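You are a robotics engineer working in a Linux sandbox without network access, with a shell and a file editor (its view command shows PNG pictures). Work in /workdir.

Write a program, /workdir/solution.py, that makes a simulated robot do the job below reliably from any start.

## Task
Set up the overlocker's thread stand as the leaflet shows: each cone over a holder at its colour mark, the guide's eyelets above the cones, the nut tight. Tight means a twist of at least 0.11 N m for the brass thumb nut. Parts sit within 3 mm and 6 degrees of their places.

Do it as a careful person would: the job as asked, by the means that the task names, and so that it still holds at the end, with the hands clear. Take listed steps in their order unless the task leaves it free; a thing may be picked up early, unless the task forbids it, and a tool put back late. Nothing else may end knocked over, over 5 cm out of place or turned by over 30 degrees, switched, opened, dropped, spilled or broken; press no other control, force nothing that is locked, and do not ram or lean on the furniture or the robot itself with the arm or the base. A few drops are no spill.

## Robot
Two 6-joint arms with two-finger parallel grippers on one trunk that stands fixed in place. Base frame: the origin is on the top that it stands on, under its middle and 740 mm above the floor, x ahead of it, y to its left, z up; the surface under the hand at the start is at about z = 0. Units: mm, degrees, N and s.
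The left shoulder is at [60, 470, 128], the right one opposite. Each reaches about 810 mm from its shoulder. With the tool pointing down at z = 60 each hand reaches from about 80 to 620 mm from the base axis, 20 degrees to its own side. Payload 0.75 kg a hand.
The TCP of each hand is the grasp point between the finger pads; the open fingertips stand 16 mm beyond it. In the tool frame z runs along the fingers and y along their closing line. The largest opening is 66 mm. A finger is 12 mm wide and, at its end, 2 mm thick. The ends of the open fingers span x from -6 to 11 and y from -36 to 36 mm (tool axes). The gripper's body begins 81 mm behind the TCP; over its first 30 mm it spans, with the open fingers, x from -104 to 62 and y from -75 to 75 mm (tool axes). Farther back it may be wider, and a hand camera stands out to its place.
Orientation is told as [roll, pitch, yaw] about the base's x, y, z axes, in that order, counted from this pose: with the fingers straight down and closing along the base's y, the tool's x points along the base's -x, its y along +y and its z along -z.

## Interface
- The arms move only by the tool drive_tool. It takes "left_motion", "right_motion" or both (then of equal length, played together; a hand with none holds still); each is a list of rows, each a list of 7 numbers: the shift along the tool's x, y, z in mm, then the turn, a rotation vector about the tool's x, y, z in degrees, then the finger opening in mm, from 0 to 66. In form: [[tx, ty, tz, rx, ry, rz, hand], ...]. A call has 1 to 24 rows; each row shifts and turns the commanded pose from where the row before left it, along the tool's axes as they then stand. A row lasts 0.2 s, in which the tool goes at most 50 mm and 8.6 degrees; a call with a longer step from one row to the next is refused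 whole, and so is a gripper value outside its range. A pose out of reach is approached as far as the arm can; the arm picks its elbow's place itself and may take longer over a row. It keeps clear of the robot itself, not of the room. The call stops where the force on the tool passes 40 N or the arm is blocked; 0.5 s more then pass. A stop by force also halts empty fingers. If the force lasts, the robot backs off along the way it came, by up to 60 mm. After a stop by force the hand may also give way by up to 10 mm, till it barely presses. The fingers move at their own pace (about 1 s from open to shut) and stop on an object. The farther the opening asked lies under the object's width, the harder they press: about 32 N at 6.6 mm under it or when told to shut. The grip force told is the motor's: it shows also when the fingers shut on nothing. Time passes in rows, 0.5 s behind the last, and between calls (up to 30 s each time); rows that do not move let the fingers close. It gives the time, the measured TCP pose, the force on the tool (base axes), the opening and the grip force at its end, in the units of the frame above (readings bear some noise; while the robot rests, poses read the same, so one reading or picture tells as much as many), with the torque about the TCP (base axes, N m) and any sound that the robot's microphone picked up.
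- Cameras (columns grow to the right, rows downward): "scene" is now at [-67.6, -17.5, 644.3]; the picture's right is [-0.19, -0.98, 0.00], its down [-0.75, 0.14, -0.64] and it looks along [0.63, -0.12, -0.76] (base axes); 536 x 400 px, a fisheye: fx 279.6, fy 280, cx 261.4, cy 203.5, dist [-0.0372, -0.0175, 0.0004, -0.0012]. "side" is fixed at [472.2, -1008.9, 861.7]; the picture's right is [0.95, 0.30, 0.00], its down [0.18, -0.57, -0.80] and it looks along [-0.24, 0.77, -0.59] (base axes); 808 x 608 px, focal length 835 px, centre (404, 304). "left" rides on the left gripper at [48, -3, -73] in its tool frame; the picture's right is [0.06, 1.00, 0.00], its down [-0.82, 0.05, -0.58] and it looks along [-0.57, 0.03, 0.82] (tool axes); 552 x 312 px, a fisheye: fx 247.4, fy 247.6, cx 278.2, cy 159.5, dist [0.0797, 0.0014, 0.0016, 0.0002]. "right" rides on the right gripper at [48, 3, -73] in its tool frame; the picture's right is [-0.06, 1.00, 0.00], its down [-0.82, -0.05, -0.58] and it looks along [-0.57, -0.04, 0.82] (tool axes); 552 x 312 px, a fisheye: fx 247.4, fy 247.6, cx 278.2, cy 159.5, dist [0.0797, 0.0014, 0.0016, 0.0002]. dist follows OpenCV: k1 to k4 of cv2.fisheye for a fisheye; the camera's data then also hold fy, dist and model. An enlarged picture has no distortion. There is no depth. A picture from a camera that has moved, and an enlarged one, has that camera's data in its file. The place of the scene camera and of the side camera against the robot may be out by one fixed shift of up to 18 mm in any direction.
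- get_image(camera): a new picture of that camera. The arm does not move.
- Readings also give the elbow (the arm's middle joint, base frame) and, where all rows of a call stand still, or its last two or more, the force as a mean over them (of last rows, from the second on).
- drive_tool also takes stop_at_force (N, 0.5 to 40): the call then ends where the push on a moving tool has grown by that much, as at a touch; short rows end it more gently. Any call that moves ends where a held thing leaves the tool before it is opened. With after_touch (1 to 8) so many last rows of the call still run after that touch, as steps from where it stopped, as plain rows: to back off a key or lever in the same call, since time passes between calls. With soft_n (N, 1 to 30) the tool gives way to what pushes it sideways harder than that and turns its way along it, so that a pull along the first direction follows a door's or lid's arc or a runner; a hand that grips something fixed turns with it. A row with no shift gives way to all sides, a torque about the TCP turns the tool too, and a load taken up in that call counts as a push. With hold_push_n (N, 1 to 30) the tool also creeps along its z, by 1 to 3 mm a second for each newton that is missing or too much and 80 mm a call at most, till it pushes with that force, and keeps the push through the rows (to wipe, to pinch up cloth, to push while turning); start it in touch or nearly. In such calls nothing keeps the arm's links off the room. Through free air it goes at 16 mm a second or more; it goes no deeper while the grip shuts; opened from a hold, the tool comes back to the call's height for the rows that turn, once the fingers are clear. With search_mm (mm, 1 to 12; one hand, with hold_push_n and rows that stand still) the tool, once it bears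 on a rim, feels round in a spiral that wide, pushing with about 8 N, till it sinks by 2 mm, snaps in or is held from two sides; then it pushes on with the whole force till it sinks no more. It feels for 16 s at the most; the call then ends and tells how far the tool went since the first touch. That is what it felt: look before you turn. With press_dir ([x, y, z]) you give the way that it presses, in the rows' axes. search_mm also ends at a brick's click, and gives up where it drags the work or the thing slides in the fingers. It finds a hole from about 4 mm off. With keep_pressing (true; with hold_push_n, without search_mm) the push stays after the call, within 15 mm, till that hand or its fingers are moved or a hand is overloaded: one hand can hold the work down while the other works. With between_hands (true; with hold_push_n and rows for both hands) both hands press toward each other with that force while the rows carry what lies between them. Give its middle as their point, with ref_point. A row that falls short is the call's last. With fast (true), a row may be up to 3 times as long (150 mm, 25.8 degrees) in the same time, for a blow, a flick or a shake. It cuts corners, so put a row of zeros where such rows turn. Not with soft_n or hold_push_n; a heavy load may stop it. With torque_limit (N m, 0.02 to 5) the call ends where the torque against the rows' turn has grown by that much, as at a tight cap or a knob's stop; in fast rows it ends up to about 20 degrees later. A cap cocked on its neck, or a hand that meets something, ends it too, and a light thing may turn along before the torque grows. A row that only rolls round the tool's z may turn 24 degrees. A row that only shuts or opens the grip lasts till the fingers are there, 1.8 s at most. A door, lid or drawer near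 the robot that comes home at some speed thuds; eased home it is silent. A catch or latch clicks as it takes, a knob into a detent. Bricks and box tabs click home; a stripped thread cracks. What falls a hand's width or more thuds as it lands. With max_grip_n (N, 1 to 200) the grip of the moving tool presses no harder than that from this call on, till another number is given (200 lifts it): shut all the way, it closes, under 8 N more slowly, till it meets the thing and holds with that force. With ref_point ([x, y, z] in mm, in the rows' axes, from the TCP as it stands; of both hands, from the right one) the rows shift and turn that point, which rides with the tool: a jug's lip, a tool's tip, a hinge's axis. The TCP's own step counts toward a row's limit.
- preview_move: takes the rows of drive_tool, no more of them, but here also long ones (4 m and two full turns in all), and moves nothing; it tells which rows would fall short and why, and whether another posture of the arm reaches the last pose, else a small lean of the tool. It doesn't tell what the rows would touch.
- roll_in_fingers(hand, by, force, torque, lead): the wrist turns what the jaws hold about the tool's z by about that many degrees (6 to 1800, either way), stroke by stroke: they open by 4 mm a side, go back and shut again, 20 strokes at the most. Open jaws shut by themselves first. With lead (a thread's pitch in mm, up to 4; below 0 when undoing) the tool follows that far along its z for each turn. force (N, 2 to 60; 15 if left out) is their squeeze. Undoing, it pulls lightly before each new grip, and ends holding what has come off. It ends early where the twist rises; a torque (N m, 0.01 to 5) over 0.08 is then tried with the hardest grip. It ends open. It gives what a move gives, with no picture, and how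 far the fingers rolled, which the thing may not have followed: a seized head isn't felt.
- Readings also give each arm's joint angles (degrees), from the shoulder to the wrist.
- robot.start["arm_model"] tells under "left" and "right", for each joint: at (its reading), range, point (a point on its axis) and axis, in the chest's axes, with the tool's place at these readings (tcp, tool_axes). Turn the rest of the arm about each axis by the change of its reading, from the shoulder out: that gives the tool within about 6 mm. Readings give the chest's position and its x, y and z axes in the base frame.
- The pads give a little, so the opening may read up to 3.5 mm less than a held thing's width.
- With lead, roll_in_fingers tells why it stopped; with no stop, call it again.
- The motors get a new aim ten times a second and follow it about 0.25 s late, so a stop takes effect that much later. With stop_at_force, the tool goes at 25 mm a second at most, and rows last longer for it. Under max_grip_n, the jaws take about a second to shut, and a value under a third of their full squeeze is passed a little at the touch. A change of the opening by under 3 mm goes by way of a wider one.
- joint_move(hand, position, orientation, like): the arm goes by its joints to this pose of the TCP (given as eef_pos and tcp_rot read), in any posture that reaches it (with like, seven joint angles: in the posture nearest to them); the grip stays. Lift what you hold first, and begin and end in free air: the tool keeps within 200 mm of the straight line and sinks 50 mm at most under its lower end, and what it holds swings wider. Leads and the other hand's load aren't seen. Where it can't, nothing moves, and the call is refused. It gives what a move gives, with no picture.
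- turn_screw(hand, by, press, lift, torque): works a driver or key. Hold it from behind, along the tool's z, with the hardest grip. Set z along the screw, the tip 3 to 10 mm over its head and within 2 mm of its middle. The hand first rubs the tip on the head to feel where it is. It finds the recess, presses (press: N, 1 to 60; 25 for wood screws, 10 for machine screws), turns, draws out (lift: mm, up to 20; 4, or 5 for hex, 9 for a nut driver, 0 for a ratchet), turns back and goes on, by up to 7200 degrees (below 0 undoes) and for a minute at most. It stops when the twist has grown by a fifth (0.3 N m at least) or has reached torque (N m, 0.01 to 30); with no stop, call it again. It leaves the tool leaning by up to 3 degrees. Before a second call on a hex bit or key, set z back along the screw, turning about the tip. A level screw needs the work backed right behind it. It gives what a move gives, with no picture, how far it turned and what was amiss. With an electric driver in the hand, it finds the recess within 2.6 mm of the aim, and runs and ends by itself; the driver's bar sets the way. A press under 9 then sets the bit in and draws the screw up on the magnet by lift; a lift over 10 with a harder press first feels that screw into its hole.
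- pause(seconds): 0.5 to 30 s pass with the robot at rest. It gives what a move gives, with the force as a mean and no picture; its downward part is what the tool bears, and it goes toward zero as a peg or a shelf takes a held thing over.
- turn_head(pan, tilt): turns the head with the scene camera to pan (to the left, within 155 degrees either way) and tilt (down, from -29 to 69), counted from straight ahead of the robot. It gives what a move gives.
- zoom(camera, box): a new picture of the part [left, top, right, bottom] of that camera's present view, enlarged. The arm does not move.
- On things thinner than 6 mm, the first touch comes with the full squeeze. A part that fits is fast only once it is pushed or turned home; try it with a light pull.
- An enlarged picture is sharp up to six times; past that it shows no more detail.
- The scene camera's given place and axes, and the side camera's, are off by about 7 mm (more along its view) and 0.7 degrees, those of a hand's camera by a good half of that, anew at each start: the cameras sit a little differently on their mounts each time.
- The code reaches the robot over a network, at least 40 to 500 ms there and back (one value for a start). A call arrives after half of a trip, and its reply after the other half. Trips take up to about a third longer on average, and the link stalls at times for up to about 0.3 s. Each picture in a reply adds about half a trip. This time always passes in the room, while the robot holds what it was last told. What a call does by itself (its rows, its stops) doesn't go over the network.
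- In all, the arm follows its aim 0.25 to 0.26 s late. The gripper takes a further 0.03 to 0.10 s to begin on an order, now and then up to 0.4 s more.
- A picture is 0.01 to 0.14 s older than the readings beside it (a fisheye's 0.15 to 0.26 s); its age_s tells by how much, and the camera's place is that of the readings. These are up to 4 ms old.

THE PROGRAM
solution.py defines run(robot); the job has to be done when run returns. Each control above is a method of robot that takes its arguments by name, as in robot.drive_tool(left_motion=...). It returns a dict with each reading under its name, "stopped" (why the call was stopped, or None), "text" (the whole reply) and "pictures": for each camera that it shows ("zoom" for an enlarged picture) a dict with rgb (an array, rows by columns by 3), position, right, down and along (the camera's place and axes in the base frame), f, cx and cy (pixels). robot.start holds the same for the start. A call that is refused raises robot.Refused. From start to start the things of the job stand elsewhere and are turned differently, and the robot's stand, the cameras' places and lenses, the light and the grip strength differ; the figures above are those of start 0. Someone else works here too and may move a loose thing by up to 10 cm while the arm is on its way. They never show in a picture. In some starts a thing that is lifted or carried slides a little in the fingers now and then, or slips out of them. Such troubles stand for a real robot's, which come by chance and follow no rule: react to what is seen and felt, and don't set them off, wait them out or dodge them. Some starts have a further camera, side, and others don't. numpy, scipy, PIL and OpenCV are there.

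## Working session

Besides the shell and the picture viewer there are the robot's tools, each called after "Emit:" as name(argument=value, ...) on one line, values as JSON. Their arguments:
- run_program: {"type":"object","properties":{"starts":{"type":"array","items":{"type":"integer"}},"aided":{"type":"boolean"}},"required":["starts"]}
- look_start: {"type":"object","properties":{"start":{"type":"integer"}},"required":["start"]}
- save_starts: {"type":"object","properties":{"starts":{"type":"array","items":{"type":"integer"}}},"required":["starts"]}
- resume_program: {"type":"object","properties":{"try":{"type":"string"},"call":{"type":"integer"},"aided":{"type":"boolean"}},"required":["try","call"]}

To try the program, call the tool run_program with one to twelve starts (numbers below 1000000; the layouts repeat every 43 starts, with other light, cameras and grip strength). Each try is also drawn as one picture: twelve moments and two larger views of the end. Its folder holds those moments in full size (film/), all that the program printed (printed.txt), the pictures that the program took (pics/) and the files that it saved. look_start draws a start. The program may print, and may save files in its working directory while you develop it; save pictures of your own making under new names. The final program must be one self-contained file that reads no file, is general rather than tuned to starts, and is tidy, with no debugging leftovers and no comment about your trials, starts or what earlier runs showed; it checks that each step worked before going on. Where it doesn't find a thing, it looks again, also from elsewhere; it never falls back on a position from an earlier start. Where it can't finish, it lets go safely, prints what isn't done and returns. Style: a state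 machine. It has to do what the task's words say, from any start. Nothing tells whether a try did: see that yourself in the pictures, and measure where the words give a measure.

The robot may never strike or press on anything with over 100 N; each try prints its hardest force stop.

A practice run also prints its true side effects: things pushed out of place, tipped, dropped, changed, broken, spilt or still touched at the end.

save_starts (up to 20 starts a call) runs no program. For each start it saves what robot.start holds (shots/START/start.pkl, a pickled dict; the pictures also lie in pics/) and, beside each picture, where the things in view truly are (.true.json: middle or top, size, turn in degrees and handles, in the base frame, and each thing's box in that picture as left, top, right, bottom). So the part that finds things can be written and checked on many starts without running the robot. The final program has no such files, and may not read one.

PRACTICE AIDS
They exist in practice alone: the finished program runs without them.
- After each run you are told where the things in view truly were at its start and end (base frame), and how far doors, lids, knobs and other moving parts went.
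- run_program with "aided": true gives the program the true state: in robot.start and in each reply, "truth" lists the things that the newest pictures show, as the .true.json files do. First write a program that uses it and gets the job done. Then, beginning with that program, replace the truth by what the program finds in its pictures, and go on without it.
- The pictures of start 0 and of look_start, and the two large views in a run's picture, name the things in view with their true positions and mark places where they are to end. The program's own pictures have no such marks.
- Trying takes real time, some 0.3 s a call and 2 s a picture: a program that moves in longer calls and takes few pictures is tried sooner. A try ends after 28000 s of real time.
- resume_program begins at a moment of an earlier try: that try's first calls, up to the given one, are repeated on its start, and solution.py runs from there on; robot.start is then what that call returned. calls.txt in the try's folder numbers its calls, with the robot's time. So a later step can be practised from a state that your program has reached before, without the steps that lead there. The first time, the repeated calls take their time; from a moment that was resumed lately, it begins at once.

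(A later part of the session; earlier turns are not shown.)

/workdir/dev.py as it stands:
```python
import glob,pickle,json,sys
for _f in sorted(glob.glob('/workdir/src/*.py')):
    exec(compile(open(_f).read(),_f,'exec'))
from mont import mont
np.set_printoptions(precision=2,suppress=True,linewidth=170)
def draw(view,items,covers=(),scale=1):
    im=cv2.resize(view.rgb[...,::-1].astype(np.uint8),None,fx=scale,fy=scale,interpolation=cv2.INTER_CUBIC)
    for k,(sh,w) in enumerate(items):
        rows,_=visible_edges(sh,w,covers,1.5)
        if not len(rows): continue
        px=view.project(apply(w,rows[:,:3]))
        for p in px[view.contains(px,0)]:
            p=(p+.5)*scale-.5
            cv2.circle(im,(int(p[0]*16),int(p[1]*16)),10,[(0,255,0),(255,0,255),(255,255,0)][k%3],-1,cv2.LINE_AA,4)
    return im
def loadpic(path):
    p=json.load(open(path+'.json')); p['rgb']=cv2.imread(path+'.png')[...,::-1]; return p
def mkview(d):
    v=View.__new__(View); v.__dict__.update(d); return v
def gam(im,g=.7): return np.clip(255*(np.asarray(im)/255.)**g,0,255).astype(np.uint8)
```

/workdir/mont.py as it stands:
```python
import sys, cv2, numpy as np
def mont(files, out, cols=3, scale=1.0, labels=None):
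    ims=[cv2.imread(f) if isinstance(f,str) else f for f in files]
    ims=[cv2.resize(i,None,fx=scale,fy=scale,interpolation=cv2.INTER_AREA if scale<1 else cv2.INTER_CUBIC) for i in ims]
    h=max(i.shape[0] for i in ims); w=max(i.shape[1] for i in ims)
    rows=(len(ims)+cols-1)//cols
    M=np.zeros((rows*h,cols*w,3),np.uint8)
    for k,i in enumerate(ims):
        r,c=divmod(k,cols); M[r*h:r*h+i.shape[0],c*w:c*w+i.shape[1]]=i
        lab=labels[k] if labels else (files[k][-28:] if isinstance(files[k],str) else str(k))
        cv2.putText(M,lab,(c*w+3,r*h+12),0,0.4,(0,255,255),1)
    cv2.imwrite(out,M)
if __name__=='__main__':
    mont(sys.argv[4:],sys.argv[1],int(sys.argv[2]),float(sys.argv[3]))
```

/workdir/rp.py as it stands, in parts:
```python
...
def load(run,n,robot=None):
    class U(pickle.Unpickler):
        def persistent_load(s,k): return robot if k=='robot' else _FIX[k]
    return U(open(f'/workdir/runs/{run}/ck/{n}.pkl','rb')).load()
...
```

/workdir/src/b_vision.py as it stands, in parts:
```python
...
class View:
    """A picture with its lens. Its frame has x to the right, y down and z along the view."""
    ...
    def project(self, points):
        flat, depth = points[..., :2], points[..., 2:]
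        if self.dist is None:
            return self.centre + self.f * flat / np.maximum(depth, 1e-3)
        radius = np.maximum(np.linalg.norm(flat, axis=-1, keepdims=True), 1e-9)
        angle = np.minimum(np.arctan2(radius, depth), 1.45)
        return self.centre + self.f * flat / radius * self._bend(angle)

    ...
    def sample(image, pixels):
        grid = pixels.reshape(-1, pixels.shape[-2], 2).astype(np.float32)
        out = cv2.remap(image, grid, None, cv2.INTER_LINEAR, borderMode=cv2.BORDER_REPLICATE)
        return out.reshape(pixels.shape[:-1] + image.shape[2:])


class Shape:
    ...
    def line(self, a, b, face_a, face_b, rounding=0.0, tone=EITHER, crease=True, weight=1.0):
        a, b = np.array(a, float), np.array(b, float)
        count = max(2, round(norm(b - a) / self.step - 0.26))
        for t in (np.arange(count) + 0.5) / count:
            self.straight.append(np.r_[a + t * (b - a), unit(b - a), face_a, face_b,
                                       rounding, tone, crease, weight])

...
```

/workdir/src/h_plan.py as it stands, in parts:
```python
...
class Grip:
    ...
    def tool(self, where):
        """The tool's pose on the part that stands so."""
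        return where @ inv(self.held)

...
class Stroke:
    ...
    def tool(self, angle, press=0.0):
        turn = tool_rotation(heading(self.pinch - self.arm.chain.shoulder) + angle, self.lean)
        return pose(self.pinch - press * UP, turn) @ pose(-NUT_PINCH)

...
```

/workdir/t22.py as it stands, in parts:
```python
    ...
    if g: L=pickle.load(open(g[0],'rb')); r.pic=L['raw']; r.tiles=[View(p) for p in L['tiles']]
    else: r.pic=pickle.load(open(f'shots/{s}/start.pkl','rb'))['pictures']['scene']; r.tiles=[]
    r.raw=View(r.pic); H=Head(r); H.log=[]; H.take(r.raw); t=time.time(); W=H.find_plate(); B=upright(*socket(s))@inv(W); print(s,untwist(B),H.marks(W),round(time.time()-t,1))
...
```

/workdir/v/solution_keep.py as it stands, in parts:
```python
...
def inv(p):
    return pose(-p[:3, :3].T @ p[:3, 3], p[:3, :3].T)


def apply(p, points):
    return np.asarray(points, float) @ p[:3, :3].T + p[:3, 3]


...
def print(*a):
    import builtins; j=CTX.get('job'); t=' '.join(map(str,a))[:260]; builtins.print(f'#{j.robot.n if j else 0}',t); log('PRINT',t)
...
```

```bash
cd /workdir && cat src/h_plan.py; cat x/harness.py
```

```text
# ---------------------------------------------------------------------------------- planning

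PINCH = vec(3, 0, 10)       # the middle of the fingertips' pads in the tool's frame
NUT_PINCH = vec(1.5, 0, 10)
HOVER = 14.0                # how far over its mouth a part is held to be looked at
MARGIN = 24.0               # the room that a way should leave round the hand and its load


def lattice(xs, ys, zs, radius):
    return [(x, y, z, radius) for x in xs for y in ys for z in zs]


HAND_BODY = np.array(
    lattice((-14, 0, 14), np.linspace(-72, 72, 11), (-90,), 10)
    + lattice((-28, 28), np.linspace(-28, 28, 5), (-90,), 10)
    + lattice((53,), (0,), (-78,), 14) + lattice((-55, -72, -88), (-12, 12), (-100, -130), 17)
    + lattice((0,), (0,), (-120, -150, -180, -205), 38), float)
FINGER = np.array(
    lattice((-2, 7), (2,), (13,), 3) + lattice((-3, 7), (5,), (3,), 5)
    + lattice((-4, 6), (8,), (-10,), 8) + lattice((-6, 6), (13,), (-27,), 12)
    + lattice((-6, 6), (15,), (-47, -67), 14), float)
TIP_GRACE = 9.0     # the fingertips may come this much nearer to what lies under them


def hand_balls(opening):
    """Balls (x, y, z, radius) that fill the gripper, in the tool's frame."""
    finger = FINGER + (0, opening / 2, 0, 0)
    return np.r_[finger, finger * (1, -1, 1, 1), HAND_BODY]


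def robot_shape(arms):
    """The head's pole and the arms' feet."""
    shape = Shape()
    shape.lathe([(52, 0), (52, 90)], weight=0)
    ends = vec(0, 0, 60), vec(-72, 0, 480)
    shape.hull([end + 30 * level(a) for end in ends for a in range(0, 360, 45)])
    for arm in arms:
        shape.lathe([(104, 0), (104, 15)], arm.chain.shoulder[:2], weight=0)
        shape.lathe([(76, 0), (76, 160)], arm.chain.shoulder[:2], weight=0)
    return shape


class Room:
    """What stands in the way: the table, and shapes at their poses."""

    def __init__(self, things):
        normals, offsets = [UP[None]], [np.zeros(1)]
        for shape, at in things:
            for n, d in shape.solids:
                normals.append(n @ at[:3, :3].T)
                offsets.append(d + normals[-1] @ at[:3, 3])
        self.firsts = np.cumsum([0] + [len(d) for d in offsets[:-1]])
        self.normals = np.concatenate(normals).astype(np.float32)
        self.offsets = np.concatenate(offsets).astype(np.float32)[:, None]

    def distance(self, points, table=True):
        heights = self.normals @ points.astype(np.float32).T - self.offsets
        return np.maximum.reduceat(heights, self.firsts)[0 if table else 1:].min(0)

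    def clearance(self, arm, tool, balls):
        """The least distance to it of the forearm and of balls in the tool's frame."""
        points = np.r_[apply(tool, balls[:, :3]), arm.chain.forearm(tool)]
        points[:2 * len(FINGER), 2] += TIP_GRACE * (balls[:2 * len(FINGER), 2] > -20)
        gaps = self.distance(points) - np.r_[balls[:, 3], 36, 36, 36]
        return min(float(gaps.min()), arm.chain.self_clearance(tool))


def ease(arm, tools, room, balls):
    """How well an arm can take these tool poses: 1 with room to spare, under 0 not at all."""
    score = min(1.0, *(arm.slack(tool) / 20 for tool in tools))
    for tool in tools:
        if score <= 0:
            return -1.0
        score = min(score, room.clearance(arm, tool, balls) / 12)
    for tool in (tools[0], tools[-1]):
        q = arm.solve(tool) if score > 0 else None
        if q is None:
            return -1.0
        score = min(score, arm.chain.spare(q) / 8, (q[4] - 8) / 12)
    return score


def find_route(arm, goal, room, balls, least_height=0.0):
    """Corners of a low way to a pose that keeps the hand and its load clear of things."""
    start, best = arm.tool, (-math.inf, None)
    lowest = max(least_height, min(start[2, 3], goal[2, 3]))
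    # Near its two ends a way may be as tight as the ends themselves are.
    ends = [(end, max(0, MARGIN - room.clearance(arm, end, balls))) for end in (start, goal)]
    for height, pull in itertools.product(lowest + np.arange(0, 260, 20), (0, 50, 110, 180, 400)):
        cost = 0.02 * (height - lowest) + 0.015 * pull
        for first, last in [(pull, 0), (0, pull), (pull, pull)] if pull else [(0, 0)]:
            score = MARGIN - cost
            if score <= best[0]:
                continue
            corners = [arm.drawn_in(shifted(end, UP * max(0, height - end[2, 3])), inward)
                       for end, inward in ((start, first), (goal, last))] + [goal]
            tools = arm.route([start] + corners, pace=0.6)
            for tool in tools:
                grace = max(tight - 0.3 * norm((tool - end)[:3, 3]) for end, tight in ends)
                score = min(score, room.clearance(arm, tool, balls) + max(grace, 0) - cost)
                if score <= best[0] or arm.slack(tool) < min(2, arm.slack(start) - 1):
                    break
            else:
                best = (score, corners, cost) if arm.can_follow(tools) else best
    if best[1] is None or best[0] + best[2] < 6:
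        raise Trouble(f"the {arm.hand} arm has no free way to {goal[:3, 3].round()}")
    return best[1]


def views_of(arms, place, things):
    """Arms with poses from which their cameras look down on a place, the clearest first."""
    room, ring = Room(things), place + [40 * level(a) for a in range(0, 360, 30)]
    views = []
    for arm, askew in itertools.product(arms, (0, 50, -50, 100, -100)):
        for lean in (-20, -5, 10, 25):
            turn = tool_rotation(heading(place - arm.chain.shoulder) + askew, lean) @ arm.mount[:3, :3]
            eye = place - 290 * turn[:, 2]
            tool = pose(eye, turn) @ inv(arm.mount)
            if ease(arm, [tool], room, hand_balls(OPEN)) > 0.7:
                cost = covered(eye, ring, things).mean() + 0.006 * lean + 0.001 * abs(askew)
                views.append((cost, arm, tool))
                break
    return [view[1:] for view in sorted(views, key=lambda view: view[0])]


class Grip:
    """A way for an arm to hold a part: the tool heads so far off its x, and leans off its axis."""

    def __init__(self, arm, kind, turn, lean, shift=(0, 0, 0)):
        self.arm, self.kind, self.turn, self.lean = arm, kind, turn, lean
        self.pinch, self.pad = kind.pinch + shift, NUT_PINCH if kind is NUT else PINCH
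        self.held = pose(self.pad) @ inv(pose(self.pinch, tool_rotation(turn, lean)))
        self.width = kind.width(turn) - kind.taper * shift[2]
        self.opening = min(OPEN, self.width + 22)
        self.standoff = max(55, (kind.height - self.pinch[2]) * math.cos(math.radians(lean)) + 30)

    def tool(self, where):
        """The tool's pose on the part that stands so."""
        return where @ inv(self.held)

    def rate(self, where, room):
        """How well the part can be taken from, or left at, a pose: 1 at best, under 0 not at all."""
        tool, arm = self.tool(where), self.arm
        tools = [backed(tool, share * self.standoff) for share in (1, 0.5, 0)]
        tools.append(shifted(tool, UP * lift_for(self.kind, where)))
        askew = wrap(heading(tool[:3, 1]) - 90 - heading(tool[:3, 3] - arm.chain.shoulder))
        lean = math.degrees(math.acos(np.clip(-tool[2, 2], -1, 1)))
        cost = lean_cost(self.kind, lean) + 0.0012 * abs(askew)
        cost += 0.004 * np.clip(50 - arm.slack(tool), 0, 50)
        return ease(arm, tools, room, hand_balls(self.opening)) * (1 - cost) * trust_in(self)


def lean_cost(kind, lean):
    return 0.005 * abs(lean) + 0.015 * min(abs(lean), 21) * (kind is NUT)


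def trust_in(grip):
    """Less than 1 for a grip that has failed more than once."""
    return 0.7 ** max(0, grip.arm.failures[grip.kind, grip.lean] - 1)


def lift_for(kind, where):
    """How far a part must rise to be clear of its seat, the rack or the table."""
    in_seat = where[2, 2] > 0.7 and kind.seat - 4 < where[2, 3] < kind.mouth + 4
    return kind.mouth + HOVER - where[2, 3] if in_seat else 32.0


class Transfer:
    """A planned move of a part: the grip, and the pose at which the part is to end."""

    def __init__(self, score=0.0, grip=None, goal=None):
        self.score, self.grip, self.goal = score, grip, goal


def best_heading(arm, kind, where, lean, room, least):
    """For a round part: the score of the best heading of the tool, and that heading."""
    bearing = heading(where[:3, 3] - arm.chain.shoulder)
    best = (least, bearing)
    for askew in (0, 15, -15, 30, -30, 50, -50, 70, -70, 90, -90, 115, -115):
        if best[0] < 1 - lean_cost(kind, lean) - 0.0012 * abs(askew):
            grip = Grip(arm, kind, bearing + askew - yaw_of(where), lean)
            best = max(best, (grip.rate(where, room), bearing + askew))
    return best


def plan_transfer(arms, kind, start, goal, room):
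    """The best way for one arm to take a part from start to goal."""
    best = Transfer()
    leans = (0, 4, 8, 12, 16, 21) if kind is NUT else (0, 10, 20, 30, 40, 50)
    for lean, sign, arm in itertools.product(leans, (1, -1), arms):
        if best.score >= 1 - lean_cost(kind, lean):
            break
        radii = [apart(end, pose(arm.chain.shoulder)) for end in (start, goal)]
        backward = lean and (kind.period or min(radii) < 230)
        if max(radii) > 620 + 3.5 * lean or sign < 0 and not backward:
            continue
        lean *= sign
        if kind.period:
            for grip in (Grip(arm, kind, turn, lean) for turn in kind.turns()):
                score = grip.rate(goal, room)
                if score > best.score and (score := min(score, grip.rate(start, room))) > best.score:
                    best = Transfer(score, grip, goal)
        else:
            score, last = best_heading(arm, kind, goal, lean, room, best.score)
            if score > best.score:
                other, first = best_heading(arm, kind, start, lean, room, best.score)
                if other > best.score:
                    grip = Grip(arm, kind, first - yaw_of(start), lean)
                    best = Transfer(min(score, other), grip, upright(*goal[:3, 3], last - grip.turn))
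    return best


def free_spots(kind, start, goal, room):
    """Poses on the table with room round a part, those that lie best between two poses first."""
    yaws = (0, 45, -45, 90, -90) if kind is GUIDE else (yaw_of(goal),)
    outline = kind.outline[kind.outline[:, 2] < 15] * (1, 1, 0)
    spots = []
    for x, y, yaw in itertools.product(range(70, 520, 25), range(-400, 401, 25), yaws):
        spot = upright(x, y, 0, yaw)
        gap = room.distance(apply(spot, outline) + 14 * UP, table=False).min()
        if gap > 22:
            detour = apart(spot, goal) + 0.5 * apart(spot, start)
            spots.append((detour - 4 * min(gap, 60) + 0.5 * x, spot))
    return [spot for _, spot in sorted(spots, key=lambda pair: pair[0])]


def plan_relay(arms, kind, start, goal, room, later_room):
    """The first of two transfers by way of a free spot; its score is the poorer of the two."""
    best, tried = Transfer(), []
    for spot in free_spots(kind, start, goal, room):
        if apart(spot, start) < 30 or any(np.abs(untwist(inv(t) @ spot)).max() < 40 for t in tried):
            continue
        tried.append(spot)
        second = plan_transfer(arms, kind, spot, goal, later_room)
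        if second.score > best.score:
            first = plan_transfer(arms, kind, start, spot, room)
            first.score = min(first.score, second.score)
            best = max(best, first, key=lambda transfer: transfer.score)
        if best.score > 0.85 - 0.01 * len(tried):
            break
    return best


def any_grips(arms, kind, where, room):
    """The grips from above on a part in any pose, with their scores, the best first.

    Of those that hold a round part alike, only the best is given."""
    floor, itself = apply(where, kind.points)[:, 2].min(), Room([(kind.shape, where)])
    alike = collections.defaultdict(list)
    for turn, lean in itertools.product(kind.turns(), range(-180, 180, 9)):
        _, closing, reaching = (where[:3, :3] @ tool_rotation(turn, lean))[2]
        for shift in kind.shifts if reaching < -0.58 and abs(closing) < 0.45 else ():
            too_low = max(0, floor + 9.5 - apply(where, kind.pinch + shift)[2])
            for grip in (Grip(arm, kind, turn, lean, shift + too_low * where[2, :3]) for arm in arms):
                body = apply(grip.tool(where), HAND_BODY[:, :3])
                if np.all(itself.distance(body, table=False) > HAND_BODY[:, 3] + 4):
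                    hold = grip.arm, lean, turn * bool(kind.period), *grip.pinch[1:].round()
                    alike[hold].append((grip.rate(where, room), grip))
    best = [max(grips, key=lambda pair: pair[0]) for grips in alike.values()]
    return sorted(best, key=lambda pair: -pair[0])


def plan_rescue(kind, grips, start, goal, room):
    """The best way, with one of some scored grips, to a free spot: standing, or else lying handily."""
    best, spots = Transfer(), free_spots(kind, goal, start, room)[:150:6]
    for tilt in (0, kind.lying, -kind.lying) if kind.lying else (0,):
        rests = [(score, grip, kind.resting(rot(tool_rotation(grip.turn)[:, 1] * tilt)))
                 for score, grip in grips]
        rests = [(score, grip, rest) for score, grip, rest in rests if grip.tool(rest)[2, 2] < -0.4]
        for (score, grip, rest), spot, askew in itertools.product(rests[:24], spots, (0, 50, -50)):
            if score <= best.score + 0.02:
                break
            yaw = heading(spot[:3, 3] - grip.arm.chain.shoulder) + askew
            end = upright(*spot[:3, 3], yaw + 90 - heading(grip.tool(rest)[:3, 1])) @ rest
            gains = not tilt or apart(end, start) > 60 or abs(start[2, 2]) > 0.3
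            if gains and room.distance(apply(end, kind.outline), table=False).min() > 18:
                score = min(score, grip.rate(end, room) * (1 - apart(end, start) / 1500))
                if tilt and score > best.score:     # it has to be stood up from there
                    raising = Grip(grip.arm, kind, grip.turn, math.copysign(54, tilt))
                    score = min(score, raising.rate(shifted(end, 4 * UP), room))
                best = max(best, Transfer(score, grip, end), key=lambda transfer: transfer.score)
        if best.score > (0.06 if kind is NUT else 0.12):
            break
    return best


class Stroke:
    """A way to turn the nut: the leaning hand swings round the stud, so far to either side."""

    def __init__(self, arm, lean, swing, pinch):
        self.arm, self.kind, self.lean, self.swing, self.pinch = arm, NUT, lean, swing, pinch

    def tool(self, angle, press=0.0):
        turn = tool_rotation(heading(self.pinch - self.arm.chain.shoulder) + angle, self.lean)
        return pose(self.pinch - press * UP, turn) @ pose(-NUT_PINCH)

    def arc(self, end, step=7.5, press=0.0):
        """Poses from the hand's present heading to an angle."""
        start = wrap(heading(-self.arm.tool[:3, 0]) - heading(self.pinch - self.arm.chain.shoulder))
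        angles = np.linspace(start, end, math.ceil(abs(end - start) / step) + 1)
        return [self.tool(angle, press) for angle in angles[1:]]

    def rate(self, room):
        tools = [self.tool(self.swing), backed(self.tool(0), 50), self.tool(-self.swing)]
        spare = min(1.0, *(0.5 + self.arm.slack(tool) / 80 for tool in tools))
        worth = (self.swing + 40 - 0.3 * self.lean) * spare * trust_in(self)
        return max(0, ease(self.arm, tools, room, hand_balls(40))) * worth


def plan_stroke(arms, pinch, room):
    strokes = [Stroke(arm, lean, swing, pinch)
               for arm in arms for lean in (0, 8, 15, 22, 29, 36) for swing in (56, 45, 30, 20)]
    best = max(strokes, key=lambda stroke: stroke.rate(room))
    if best.rate(room) <= 0:
        raise Trouble("the nut is out of reach")
    return best




# ---- development harness: logs, checkpoints
import pickle,sys,types,time,os,traceback
np.set_printoptions(precision=2,suppress=True,linewidth=190)
_m=types.ModuleType('sol'); sys.modules['sol']=_m
for _n,_c in list(globals().items()):
    if isinstance(_c,type) and _c.__module__==__name__: _c.__module__='sol'; setattr(_m,_n,_c)
_FIX={n:v for n,v in globals().items() if isinstance(v,(Kind,Shape))}; _FIX.update({'c'+k:v for k,v in CONES.items()})
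_FIX.update({f'{n}_lying{i}':f for n,v in _FIX.items() if isinstance(v,PartKind) for i,f in enumerate(v.fallen)})
_FIX.update({'s'+n:v.shape for n,v in _FIX.items() if isinstance(v,Kind)})
_FIX.update({'mate'+k.name:v for k,v in MATES.items()})
_LOG=open('log.txt','w'); _VIEWS=[]; CTX={}
import builtins
def log(*a): builtins.print(*a,file=_LOG,flush=True)
class Counter:
    def __init__(s,r,n=0): s._r,s.n,s.start,s.Refused,s.t=r,n,r.start,r.Refused,0
    def __getattr__(s,k):
        def call(**kw):
            s.n+=1; r=getattr(s._r,k)(**kw); s.t=r.get('time',s.t); s.last=r
            tx=r.get('text','')
            o=[l[:200] for l in tx.split('\n') if 'ound' in l or 'hear' in l or 'reach' in l]
            if r.get('stopped') or o: log('   !!',s.n,k,r.get('stopped'),o)
            return r
        return call
def _save(job,state):
    ids={id(v):n for n,v in _FIX.items()}
    class P(pickle.Pickler):
        def persistent_id(s,o): return 'robot' if o is job.robot else ids.get(id(o))
    h=job.head; keep=dict(h.__dict__); h.maps={}; h.soft=None; h.view=None; h.news=1.0; h.memory={k:v.astype(np.float16) for k,v in h.memory.items()}
    for a in job.arms: a.lens.rgb=a.lens.tones=None; a.reply={k:v for k,v in a.reply.items() if k not in('pictures','truth')}
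    os.makedirs('ck',exist_ok=True); P(open(f'ck/{job.robot.n}.pkl','wb')).dump((job,state)); h.__dict__.update(keep)
def _load(path,robot):
    class U(pickle.Unpickler):
        def persistent_load(s,n): return robot if n=='robot' else _FIX[n]
    return U(open(path,'rb')).load()
def _wrap(cls,name,after,before=None):
    f=getattr(cls,name)
    def g(s,*a,**k):
        b=before(s,*a,**k) if before else None; r=f(s,*a,**k); after(s,r,b,*a,**k); return r
    g.__name__=name; setattr(cls,name,g)
def _found(s,r,b,shape,guess,*a,**k):
    nm=[n for n,v in _FIX.items() if v is shape][0]
    log(f'   find#{s.arm.robot.n} {nm} {r.support:.2f} n{r.count}',untwist(inv(guess)@r.pose))
    if CTX.get('views'): _VIEWS.append(dict(n=s.arm.robot.n,name=nm,view={**s.view.__dict__,'rgb':s.view.rgb.astype(np.uint8),'tones':None},cam=s.camera,pose=r.pose,guess=guess,mount=s.arm.mount,opening=s.opening,state=CTX['state'],support=r.support))
_wrap(Sight,'find',_found)
_wrap(Sight,'fix_stand',lambda s,r,b,*a:log('   stand',r,untwist(inv(b)@s.camera)),lambda s,*a:s.camera)
_wrap(Sight,'fix_fingers',lambda s,r,b:log('   fingers',r,untwist(inv(s.arm.told_mount)@s.arm.mount)))
def _creep(s,r,b,point,target,gap,tolerance): log(f'   creep {r} calls {s.robot.n-b[0]}',b[1],'->',apply(s.tool,point)-target)
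_wrap(Arm,'creep',_creep,lambda s,point,target,**k:(s.robot.n,apply(s.tool,point)-target))
def _pos(s):
    j=CTX['job']; return (untwist(inv(pose([*j.goal[:2,3],0],j.goal[:3,:3]))@s.tool@j.held) if j.held is not None else s.tool[:3,3].round(1))
_wrap(Arm,'lower',lambda s,r,b,d:log(f'   lower {d:.1f}',_pos(s),'F',s.force,'g',s.opening))
_wrap(Arm,'stir',lambda s,r,b,p,rad,ph:log(f'   stir {rad}',_pos(s),'F',s.force))
_wrap(Arm,'move',lambda s,r,b,*c,**k:log(f'   move#{s.robot.n} {s.hand[0]} {len(c)}',c[-1][:3,3].round(),'err',(s.tool-c[-1])[:3,3].round(1),f'slack {s.slack(s.tool):.0f} g {s.opening}'))
_wrap(Eye,'misses',lambda s,r,b,k,w,c:r and log('   head misses',k.name,w[:2,3]))
def _nm(k): return [n for n,v in _FIX.items() if v is k][0]
_wrap(Eye,'find',lambda s,r,b,k,n,*a:n and log(f'   {s.name} finds#{s.robot.n}',_nm(k),[(round(sp,2),*w[:3,3].round().tolist(),round(yaw_of(w))) for sp,w in r]))
_wrap(Scene,'seek_fallen',lambda s,r,b,e,k,fs,g:log(f'   {e.name} fallen#{e.robot.n}',_nm(k),len(fs),f'{r[0].support:.2f}',*(() if r[0].pose is None else (r[0].pose[:3,3].round(),'axis',r[0].pose[:3,2]))))
_wrap(Eye,'polish',lambda s,r,b,k,g,c:log(f'   polish#{s.robot.n}',g[:3,3].round(),g[:3,2],f'-> {r.support:.2f}',r.pose[:3,3].round(),r.pose[:3,2]))
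def _examined(s,r,b,kind,guess,*a,**k):
    if CTX['state']=='check': log(f'   HEAD#{s.robot.n} {kind.name} {r.support:.2f} n{r.count}',untwist(inv((CTX['job'].seat or types.SimpleNamespace(pose=guess)).pose)@r.pose))
    if CTX.get('views'): _VIEWS.append(dict(n=s.robot.n,name='s'+_nm(kind),eye=s.name,cam=s.camera,pose=r.pose,guess=guess,state=CTX['state'],support=r.support))
_wrap(Eye,'examine',_examined)
_wrap(Arm,'wind',lambda s,r,b,t,q:log(f'   wind#{s.robot.n} {r}',(s.tool-t[-1])[:3,3].round(1),s.opening))
Arm.force=property(lambda s:vec(*s.reply[s.hand+'_ft_force']))
def print(*a):
    import builtins; j=CTX.get('job'); t=' '.join(map(str,a))[:260]; builtins.print(f'#{j.robot.n if j else 0}',t); log('PRINT',t)
def drive_job(job,state,stop=None):
    CTX['job']=job; t0=time.time()
    while state:
        n=state.__name__; CTX['state']=n
        if n in('fetch','tighten','straighten','recover','align','finish','search','choose','centre','check'): _save(job,n)
        g=job.grip
        log(f'#{job.robot.n} t{job.robot.t:.0f} r{time.time()-t0:.0f} {n}',*((_nm(g.kind),g.arm.hand,'lean',g.lean,'turn',round(g.turn),'from',job.part.pose[:3,3].round(),'to',job.goal[:3,3].round(),'' if job.seat else f'RELAY axis {job.part.pose[:3,2]} -> {job.goal[:3,2]} pinch {g.pinch}') if n=='fetch' else ()))
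        if n==stop or CTX.get('stop') or time.time()-t0>CTX.get('limit',6000) or sum(job.troubles.values())>CTX.get('most',9): break
        try: state=job.step(state)
        except Exception: print(traceback.format_exc()[-250:]); log(traceback.format_exc()); break
    print('end',f't{job.robot.t:.0f} calls {job.robot.n} seated',sum(p.seat is not None for p in job.scene.parts),'troubles',dict(job.troubles))
    if _VIEWS: pickle.dump(_VIEWS,open('views.pkl','wb'))
def begin(robot):
    r=Counter(robot)
    if robot.start.get('time',0)>0:
        path=open('/workdir/resume.txt').read().strip(); job,n=_load(path,r); job.troubles.clear(); r.n=int(os.path.basename(path)[:-4]); CTX['job']=job
        if n=='choose' and job.head.view is None: pass
        return job,getattr(job,n)
    job=Job(r); return job,job.prepare
def run(robot):
    CTX['views']=True
    drive_job(*begin(robot))
```

```bash
cd /workdir && cat rp.py && ls runs/057_start218/ck | sort -n | tr '\n' ' ' && cat > t94.py <<'EOF'
from rp import *
import rp
for n in (522,524):
    job,state=load('057_start218',n)[:2]
    a=job.arms[0]
    print(n,state,a.tool.round(2),a.q.round(1),a.aim.round(1))
    print({k:v for k,v in a.reply.items() if 'left' in k})
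EOF
python3 t94.py
```

```text
# offline replay helpers
from dev import *
import types,os,re
_m=types.ModuleType('sol'); sys.modules['sol']=_m
for _n,_c in list(globals().items()):
    if isinstance(_c,type): setattr(_m,_n,_c)
_FIX={n:v for n,v in globals().items() if isinstance(v,(Kind,Shape))}; _FIX.update({'c'+k:v for k,v in CONES.items()})
_FIX.update({f'{n}_lying{i}':f for n,v in _FIX.items() if isinstance(v,PartKind) for i,f in enumerate(v.fallen)})
_FIX.update({'s'+n:v.shape for n,v in _FIX.items() if isinstance(v,Kind)})
_FIX.update({'mate'+k.name:v for k,v in MATES.items()})
def load(run,n,robot=None):
    class U(pickle.Unpickler):
        def persistent_load(s,k): return robot if k=='robot' else _FIX[k]
    return U(open(f'/workdir/runs/{run}/ck/{n}.pkl','rb')).load()
def cks(run): return sorted(int(f[:-4]) for f in os.listdir(f'/workdir/runs/{run}/ck'))
def pictures(run,what='zoom'):
    calls=[int(l.split()[0]) for l in open(f'/workdir/runs/{run}/calls.txt') if l.split()[-1]==('zoom' if what=='zoom' else 'get_image')]
    files=sorted(glob.glob(f'/workdir/runs/{run}/pics/*_{what}.png'),key=lambda f:int(os.path.basename(f).split('_')[0]))
    files=[f for f in files if not os.path.basename(f).startswith('000')]
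    return dict(zip(calls[::-1],[f[:-4] for f in files][::-1]))
def sight(arm,path):
    s=Sight.__new__(Sight); s.arm=arm; s.view=View(loadpic(path)); s.q=arm.q; s.opening=arm.opening; return s
62.pkl 76.pkl 94.pkl 105.pkl 120.pkl 132.pkl 147.pkl 153.pkl 165.pkl 180.pkl 186.pkl 197.pkl 222.pkl 228.pkl 240.pkl 255.pkl 261.pkl 281.pkl 370.pkl 391.pkl 465.pkl 486.pkl 493.pkl 508.pkl 522.pkl 524.pkl 530.pkl 540.pkl 554.pkl 567.pkl 582.pkl 588.pkl 676.pkl 697.pkl 736.pkl 754.pkl 522 fetch [[ -0.98  -0.21   0.01 294.57]
 [ -0.21   0.98   0.   519.03]
 [ -0.01   0.    -1.   250.73]
 [  0.     0.     0.     1.  ]] [-12.3 -21.8 107.6   1.6  94.5   5.6] [-12.6 -23.  106.7   1.8  94.8   5.1]
{'left_eef_pos': [297.6, 515.8, 251.2], 'left_tcp_rot': [-1.6, 0.4, 17.8], 'left_ft_force': [2.0, -0.5, -7.3], 'left_torque': [0.2, -0.35, 0.08], 'left_opening': 66.0, 'left_finger_force': 0.2, 'left_joint angles': [-12.2, -21.8, 0.0, 107.6, 1.6, 94.5, 5.7], 'left_elbow': [5.0, 458.1, 429.0], "left joints allow a turn about the tool's z of": [180.0, -170.0]}
524 recover [[ -0.72  -0.3   -0.62 485.28]
 [ -0.05   0.92  -0.38 249.65]
 [  0.69  -0.24  -0.68  59.85]
 [  0.     0.     0.     1.  ]] [ 13.6  54.5  46.2  36.2 112.3  35. ] [ 13.6  54.5  46.2  36.2 112.3  35. ]
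{'left_eef_pos': [492.1, 252.5, 65.6], 'left_tcp_rot': [-17.0, 46.1, 10.2], 'left_ft_force': [10.9, -2.9, 1.4], 'left_torque': [-0.04, 0.22, -0.1], 'left_opening': 66.0, 'left_finger_force': 0.1, 'left_joint angles': [13.7, 54.4, 0.0, 46.4, 36.2, 112.3, 35.0], 'left_elbow': [330.9, 404.0, 253.9], "left joints allow a turn about the tool's z of": [210.0, -140.0], 'stopped in row 19 (left hand)': 'the force on the tool passed its limit at 40 N (the readings are from after the stop); the commanded pose is now the measured one'}
```

```bash
cd /workdir && ls runs/057_start218/pics | head -400 | tail -150 | tr '\n' ' '; ls runs/057_start218/film; cat src/i_scene.py
```

```text
053_zoom.json 053_zoom.png 055_zoom.json 055_zoom.png 060_zoom.json 060_zoom.png 062_zoom.json 062_zoom.png 067_zoom.json 067_zoom.png 072_zoom.json 072_zoom.png 079_zoom.json 079_zoom.png 093_zoom.json 093_zoom.png 095_zoom.json 095_zoom.png 097_zoom.json 097_zoom.png 112_scene.json 112_scene.png 113_zoom.json 113_zoom.png 117_zoom.json 117_zoom.png 128_zoom.json 128_zoom.png 130_zoom.json 130_zoom.png 143_scene.json 143_scene.png 144_zoom.json 144_zoom.png 147_zoom.json 147_zoom.png 159_zoom.json 159_zoom.png 161_zoom.json 161_zoom.png 175_zoom.json 175_zoom.png 180_scene.json 180_scene.png 181_zoom.json 181_zoom.png 184_zoom.json 184_zoom.png 195_zoom.json 195_zoom.png 198_zoom.json 198_zoom.png 212_zoom.json 212_zoom.png 216_scene.json 216_scene.png 217_zoom.json 217_zoom.png 220_zoom.json 220_zoom.png 230_zoom.json 230_zoom.png 232_zoom.json 232_zoom.png 234_zoom.json 234_zoom.png 257_zoom.json 257_zoom.png 261_scene.json 261_scene.png 262_zoom.json 262_zoom.png 265_zoom.json 265_zoom.png 276_zoom.json 276_zoom.png 278_zoom.json 278_zoom.png 280_zoom.json 280_zoom.png 291_zoom.json 291_zoom.png 296_scene.json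 296_scene.png 297_zoom.json 297_zoom.png 300_zoom.json 300_zoom.png 317_zoom.json 317_zoom.png 322_zoom.json 322_zoom.png 418_zoom.json 418_zoom.png 435_zoom.json 435_zoom.png 440_zoom.json 440_zoom.png 518_zoom.json 518_zoom.png 535_zoom.json 535_zoom.png 543_scene.json 543_scene.png 546_zoom.json 546_zoom.png 559_zoom.json 559_zoom.png 561_zoom.json 561_zoom.png 573_scene.json 573_scene.png 581_scene.json 581_scene.png 584_zoom.json 584_zoom.png 592_zoom.json 592_zoom.png 594_zoom.json 594_zoom.png 605_scene.json 605_scene.png 608_zoom.json 608_zoom.png 619_zoom.json 619_zoom.png 621_zoom.json 621_zoom.png 623_zoom.json 623_zoom.png 634_zoom.json 634_zoom.png 639_scene.json 639_scene.png 640_zoom.json 640_zoom.png 643_zoom.json 643_zoom.png 735_zoom.json 735_zoom.png 751_zoom.json 751_zoom.png 756_zoom.json 756_zoom.png 797_zoom.json 797_zoom.png 808_zoom.json 808_zoom.png 810_zoom.json 810_zoom.png 00_0s.png
01_41s.png
02_104s.png
03_160s.png
04_241s.png
05_365s.png
06_540s.png
07_670s.png
08_828s.png
09_922s.png
10_1125s.png
11_1350s.png
# ------------------------------------------------------------------ what is known of the table

STEPS = ([HOLDER], list(CONES.values()), [LOWER], [UPPER], [GUIDE], [NUT])
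KINDS = tuple(itertools.chain(*STEPS))


class Part:
    """A loose part: where it is (None while that is unknown), and the seat that it fills."""

    def __init__(self, kind):
        self.kind, self.pose, self.seat = kind, None, None
        self.cleared = False        # it can still be fetched when its turn comes
        self.dropped = False        # it may have fallen over, or onto other things
        self.doubts = 0             # how often it could not be fetched from where it was seen
        self.searches = self.moves = 0
        self.last, self.traces = None, []   # where it last stood, and poses near which it may be

    def lose(self, dropped=False):
        if self.pose is not None:
            self.last, self.traces = None if self.astray() else self.pose, [self.pose]
        self.pose = self.seat = None
        self.cleared, self.dropped = False, self.dropped or dropped

    def doubt(self):
        self.doubts += 1
        self.lose()

    def put(self, where):
        self.pose, self.cleared, self.dropped = where, False, where[2, 2] < 0.99
        self.doubts, self.searches, self.moves = 0, 0, self.moves + 1

    def place(self, seen):
        self.pose = seen
        if not self.astray():
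            self.pose = upright(*seen[:3, 3], yaw_of(seen))

    def astray(self):
        """Whether it has come to rest in another way than standing on the table."""
        known = self.pose is not None
        return known and self.dropped and (self.pose[2, 2] < 0.995 or self.pose[2, 3] > 7)

    def least_support(self):
        """How well a find must fit to be taken for this part."""
        return 0.76 - 0.15 * min(self.searches, 1) + 0.05 * self.doubts


class Seat:
    def __init__(self, kind, where):
        self.kind, self.pose = kind, where
        self.step = next(i for i, kinds in enumerate(STEPS) if kind in kinds)


class Scene:
    """The stand with its seats, the loose parts, and the fixtures that are in the way."""

    def __init__(self, arms, stand, marks):
        self.stand, self.robot_body = stand, (robot_shape(arms), np.eye(4))
        self.fixtures = {PLATE: (PLATE.shape, stand)}
        self.parts = [Part(kind) for kind in (HOLDER,) * 3 + KINDS]
        places = [(HOLDER, PIN_X, y) for y in PIN_YS[::-1]]
        places += [(CONES[tint], PIN_X, y) for tint, y in zip(marks, PIN_YS)]
        places += [(kind, 0, 0) for kind in (LOWER, UPPER, GUIDE, NUT)]
        self.seats = [Seat(kind, stand @ pose((x, y, kind.seat))) for kind, x, y in places]

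    def part_of(self, kind):
        return next(part for part in self.parts if part.kind is kind)

    def open_seats(self):
        return [seat for seat in self.seats if all(part.seat is not seat for part in self.parts)]

    def loose(self, kind):
        return [part for part in self.parts
                if part.kind is kind and part.pose is not None and not part.seat]

    def lost(self, kinds=KINDS):
        return [part for part in self.parts if part.kind in kinds and part.pose is None]

    def things(self, without=None):
        """The shape and pose of all that is on the table."""
        return [*self.fixtures.values()] + [(part.kind.shape, part.pose) for part in self.parts
                                            if part is not without and part.pose is not None]

    def room(self, without=None):
        return Room([self.robot_body] + self.things(without))

    def room_at(self, step):
        """What will be in the way at a step, when the parts before it are in their seats."""
        seated = [(seat.kind.shape, seat.pose) for seat in self.seats if seat.step < step]
        return Room([self.robot_body, *self.fixtures.values()] + seated)

    def landmark(self, held=None):
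        """The plate and the parts that stand firmly on it as one shape, and all other things."""
        shape = Shape().add(PLATE.shape)
        others = [thing for kind, thing in self.fixtures.items() if kind is not PLATE]
        for part in self.parts:
            if part.seat and part.kind not in MATES:
                shape.add(part.kind.shape, (inv(self.stand) @ part.pose)[:3, 3])
            elif part.pose is not None and part is not held:
                others.append((part.kind.shape, part.pose))
        return shape, others

    def free(self, places):
        """Those of the places on the table that no known thing stands on."""
        room = self.room()
        return np.concatenate([some[room.distance(some + 5 * UP, table=False) > 2]
                               for some in np.array_split(places, 1 + len(places) // 5000)])

    def floor(self, places):
        """The places on the table, or on the plate where that covers it."""
        off = np.abs(apply(inv(self.stand), places) - PLATE_MIDDLE)
        return np.c_[places[:, :2], PLATE_TOP * np.all(off[:, :2] < PLATE_SIZE[:2] / 2, 1)]

    def verify(self, eye):
        """Forgets the places of the loose parts that a camera does not see there any more."""
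        for part in self.parts:
            standing = part in self.loose(part.kind) and not part.astray()
            if standing and eye.misses(part.kind, part.pose, self.things(part)):
                part.lose()

    def seek(self, eye, thorough=False):
        """Looks in a camera's view for all that has no known place."""
        for kind, shape in ((LEAFLET, LEAFLET.shape), (RACK, EMPTY_RACK)):
            for _, where in eye.find(kind, int(kind not in self.fixtures), self.free, []):
                self.fixtures[kind] = shape, where
                for mast in self.lost(IN_RACK) if kind is RACK else ():
                    mast.pose = where @ IN_RACK[mast.kind]
        for kind in KINDS:
            lost = self.lost([kind])
            finds = eye.find(kind, len(lost), self.free, [self.robot_body] + self.things(),
                             [part.last for part in lost if part.last is not None])
            for part, (support, where) in itertools.zip_longest(lost, finds, fillvalue=(0, None)):
                if support < 0.9 and (part.dropped or thorough):
                    fallen = self.seek_fallen(eye, kind, kind.fallen[:2], self.floor)[0]
                    if fallen.support > max(support, part.least_support() + 0.12):
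                        support, where, part.dropped = fallen.support, fallen.pose, True
                    elif fallen.support > 0.25:
                        part.traces.append(fallen.pose)
                if support > part.least_support():
                    part.pose = where

    def seek_near(self, eye, part, place):
        """Looks in a view from close by for a part that rests in any way near a place."""
        def ground(places):
            return self.floor(places[np.linalg.norm((places - place)[:, :2], axis=1) < 150])

        fits = self.seek_fallen(eye, part.kind, part.kind.fallen, ground)
        seen = fits[0]
        for rough in fits[:-1]:
            if seen.support < 0.85:
                fine = self.resting(part.kind, eye.polish(part.kind, rough.pose, self.things()))
                seen = fine if fine.support > 0.85 else seen
        if seen.support > part.least_support():
            part.dropped = True
            part.place(seen.pose)

    def seek_fallen(self, eye, kind, forms, ground):
        """Fits of a fallen part that owe no edges to the known parts, from the best to a blank."""
        known = [self.robot_body] + self.things()[len(self.fixtures):]
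        masks = [(Silhouette().add(shape, edges=False), at) for shape, at in known]
        fits = []
        for seen in eye.find_fallen(kind, forms, ground, masks + [*self.fixtures.values()]):
            fits.append(self.resting(kind, seen))
            if fits[-1].support > 0.93:
                break
        return sorted(fits, key=lambda f: -f.support) + [Fit(None)]

    def resting(self, kind, seen):
        """The fit of a part, with less support if it floats or lies within other things."""
        gap = abs(self.room().distance(apply(seen.pose, kind.outline)).min())
        return Fit(seen.pose, seen.support * np.interp(gap, (5, 20), (1, 0.6)))
```

View /workdir/runs/057_start218/film.png

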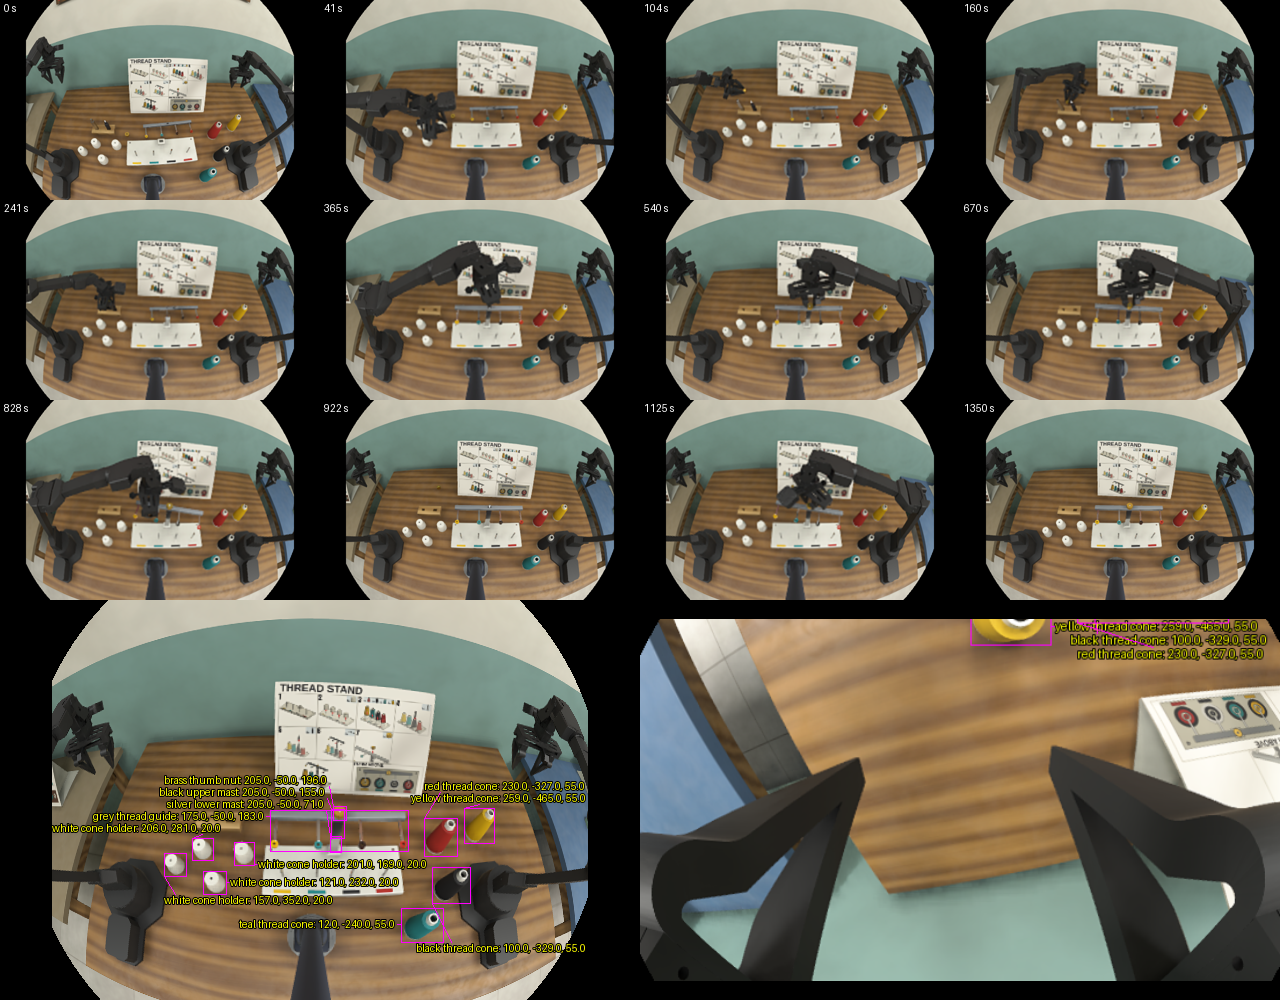

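```bash
cd /workdir && cat dev.py && sed -n 1,75p src/b_vision.py && ls shots | tr '\n' ' '
```

```text
import glob,pickle,json,sys
for _f in sorted(glob.glob('/workdir/src/*.py')):
    exec(compile(open(_f).read(),_f,'exec'))
from mont import mont
np.set_printoptions(precision=2,suppress=True,linewidth=170)
def draw(view,items,covers=(),scale=1):
    im=cv2.resize(view.rgb[...,::-1].astype(np.uint8),None,fx=scale,fy=scale,interpolation=cv2.INTER_CUBIC)
    for k,(sh,w) in enumerate(items):
        rows,_=visible_edges(sh,w,covers,1.5)
        if not len(rows): continue
        px=view.project(apply(w,rows[:,:3]))
        for p in px[view.contains(px,0)]:
            p=(p+.5)*scale-.5
            cv2.circle(im,(int(p[0]*16),int(p[1]*16)),10,[(0,255,0),(255,0,255),(255,255,0)][k%3],-1,cv2.LINE_AA,4)
    return im
def loadpic(path):
    p=json.load(open(path+'.json')); p['rgb']=cv2.imread(path+'.png')[...,::-1]; return p
def mkview(d):
    v=View.__new__(View); v.__dict__.update(d); return v
def gam(im,g=.7): return np.clip(255*(np.asarray(im)/255.)**g,0,255).astype(np.uint8)
# ------------------------------------------------------------------------------------ vision

BRIGHT, EITHER, DARK = 1, 0, -1     # how the inner side of an edge looks against the outer


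class View:
    """A picture with its lens. Its frame has x to the right, y down and z along the view."""

    def __init__(self, picture):
        self.rgb = np.asarray(picture["rgb"], np.float32)
        self.size = vec(self.rgb.shape[1], self.rgb.shape[0])
        self.f = vec(picture["f"], picture.get("fy", picture["f"]))
        self.dist = picture["dist"] if picture.get("model") == "fisheye" else None
        self.centre = vec(picture["cx"], picture["cy"]) - 0.5
        axes = np.array([picture["right"], picture["down"], picture["along"]], float).T
        self.pose = pose(picture["position"], Rotation.from_matrix(axes).as_matrix())
        self.tones = cv2.GaussianBlur(self.rgb, (0, 0), 0.7) + 24.0

    def _bend(self, angle):
        return angle * (1 + sum(k * angle ** (2 * i + 2) for i, k in enumerate(self.dist)))

    def project(self, points):
        flat, depth = points[..., :2], points[..., 2:]
        if self.dist is None:
            return self.centre + self.f * flat / np.maximum(depth, 1e-3)
        radius = np.maximum(np.linalg.norm(flat, axis=-1, keepdims=True), 1e-9)
        angle = np.minimum(np.arctan2(radius, depth), 1.45)
        return self.centre + self.f * flat / radius * self._bend(angle)

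    def rays(self, pixels):
        flat = (np.asarray(pixels, float) - self.centre) / self.f
        if self.dist is not None:
            radius = np.maximum(np.linalg.norm(flat, axis=-1, keepdims=True), 1e-9)
            table = np.linspace(0, 1.4, 1400)
            flat = flat / radius * np.tan(np.interp(radius, self._bend(table), table))
        return unit(np.concatenate([flat, np.ones_like(flat[..., :1])], -1))

    def contains(self, pixels, border=3.0):
        inside = np.all((pixels > border) & (pixels < self.size - 1 - border), axis=-1)
        if self.dist is not None:
            inside &= np.linalg.norm(pixels - self.centre, axis=-1) < 0.5 * self.size[0] - border
        return inside

    def showing(self, share):
        """The same view, whose only edges are those of a map of shares from 0 to 1."""
        view = copy.copy(self)
        view.tones = np.dstack([50 + 200 * cv2.GaussianBlur(np.float32(share), (0, 0), 2)] * 3)
        return view

    @staticmethod
    def sample(image, pixels):
        grid = pixels.reshape(-1, pixels.shape[-2], 2).astype(np.float32)
        out = cv2.remap(image, grid, None, cv2.INTER_LINEAR, borderMode=cv2.BORDER_REPLICATE)
        return out.reshape(pixels.shape[:-1] + image.shape[2:])


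class Shape:
    """The visible edges of a rigid part, and the convex solids with which it hides things."""

    def __init__(self, step=2.0):
        self.step = step
        self.straight = []      # point, tangent, normal a, normal b, rounding, tone, crease, weight
        self.lathes = []
        self.solids = []        # plane normals and offsets
        self._table = None

    def line(self, a, b, face_a, face_b, rounding=0.0, tone=EITHER, crease=True, weight=1.0):
        a, b = np.array(a, float), np.array(b, float)
        count = max(2, round(norm(b - a) / self.step - 0.26))
        for t in (np.arange(count) + 0.5) / count:
            self.straight.append(np.r_[a + t * (b - a), unit(b - a), face_a, face_b,
                                       rounding, tone, crease, weight])

    def rectangle(self, centre, size, tone, weight=1.0):
        """The outline of a mark or a hole on a face that looks up."""
0 1 10 11 12 13 14 15 16 17 18 19 2 20 21 22 23 24 25 26 27 28 29 3 4 5 6 7 8 9 
```

```bash
cd /workdir && cat > t95.py <<'EOF'
from dev import *
ims=[]
for s in (0,1,2,3,4,5,6,7,8,9,10,11):
    st=pickle.load(open(f'shots/{s}/start.pkl','rb'))
    v=View(st['pictures']['scene'])
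    xs=np.arange(900,-100,-3.);ys=np.arange(700,-700,-3.)
    P=np.stack(np.meshgrid(xs,ys,[0.],indexing='ij'),-1)[:,:,0]
    px=v.project(apply(inv(v.pose),P))
    im=View.sample(v.rgb,px)[...,::-1].astype(np.uint8).copy()
    for x in (500,600,700,800):
        r=int((900-x)/3); cv2.line(im,(0,r),(20,r),(0,0,255),1); cv2.line(im,(440,r),(467,r),(0,0,255),1); cv2.putText(im,str(x),(22,r+4),0,.4,(0,0,255))
    cv2.putText(im,str(s),(200,15),0,.5,(0,0,255))
    ims.append(im)
cv2.imwrite('v/tops.png',np.vstack([np.hstack(ims[i:i+3]) for i in range(0,12,3)]))
EOF
python3 t95.py
```

```text
(no output)
```

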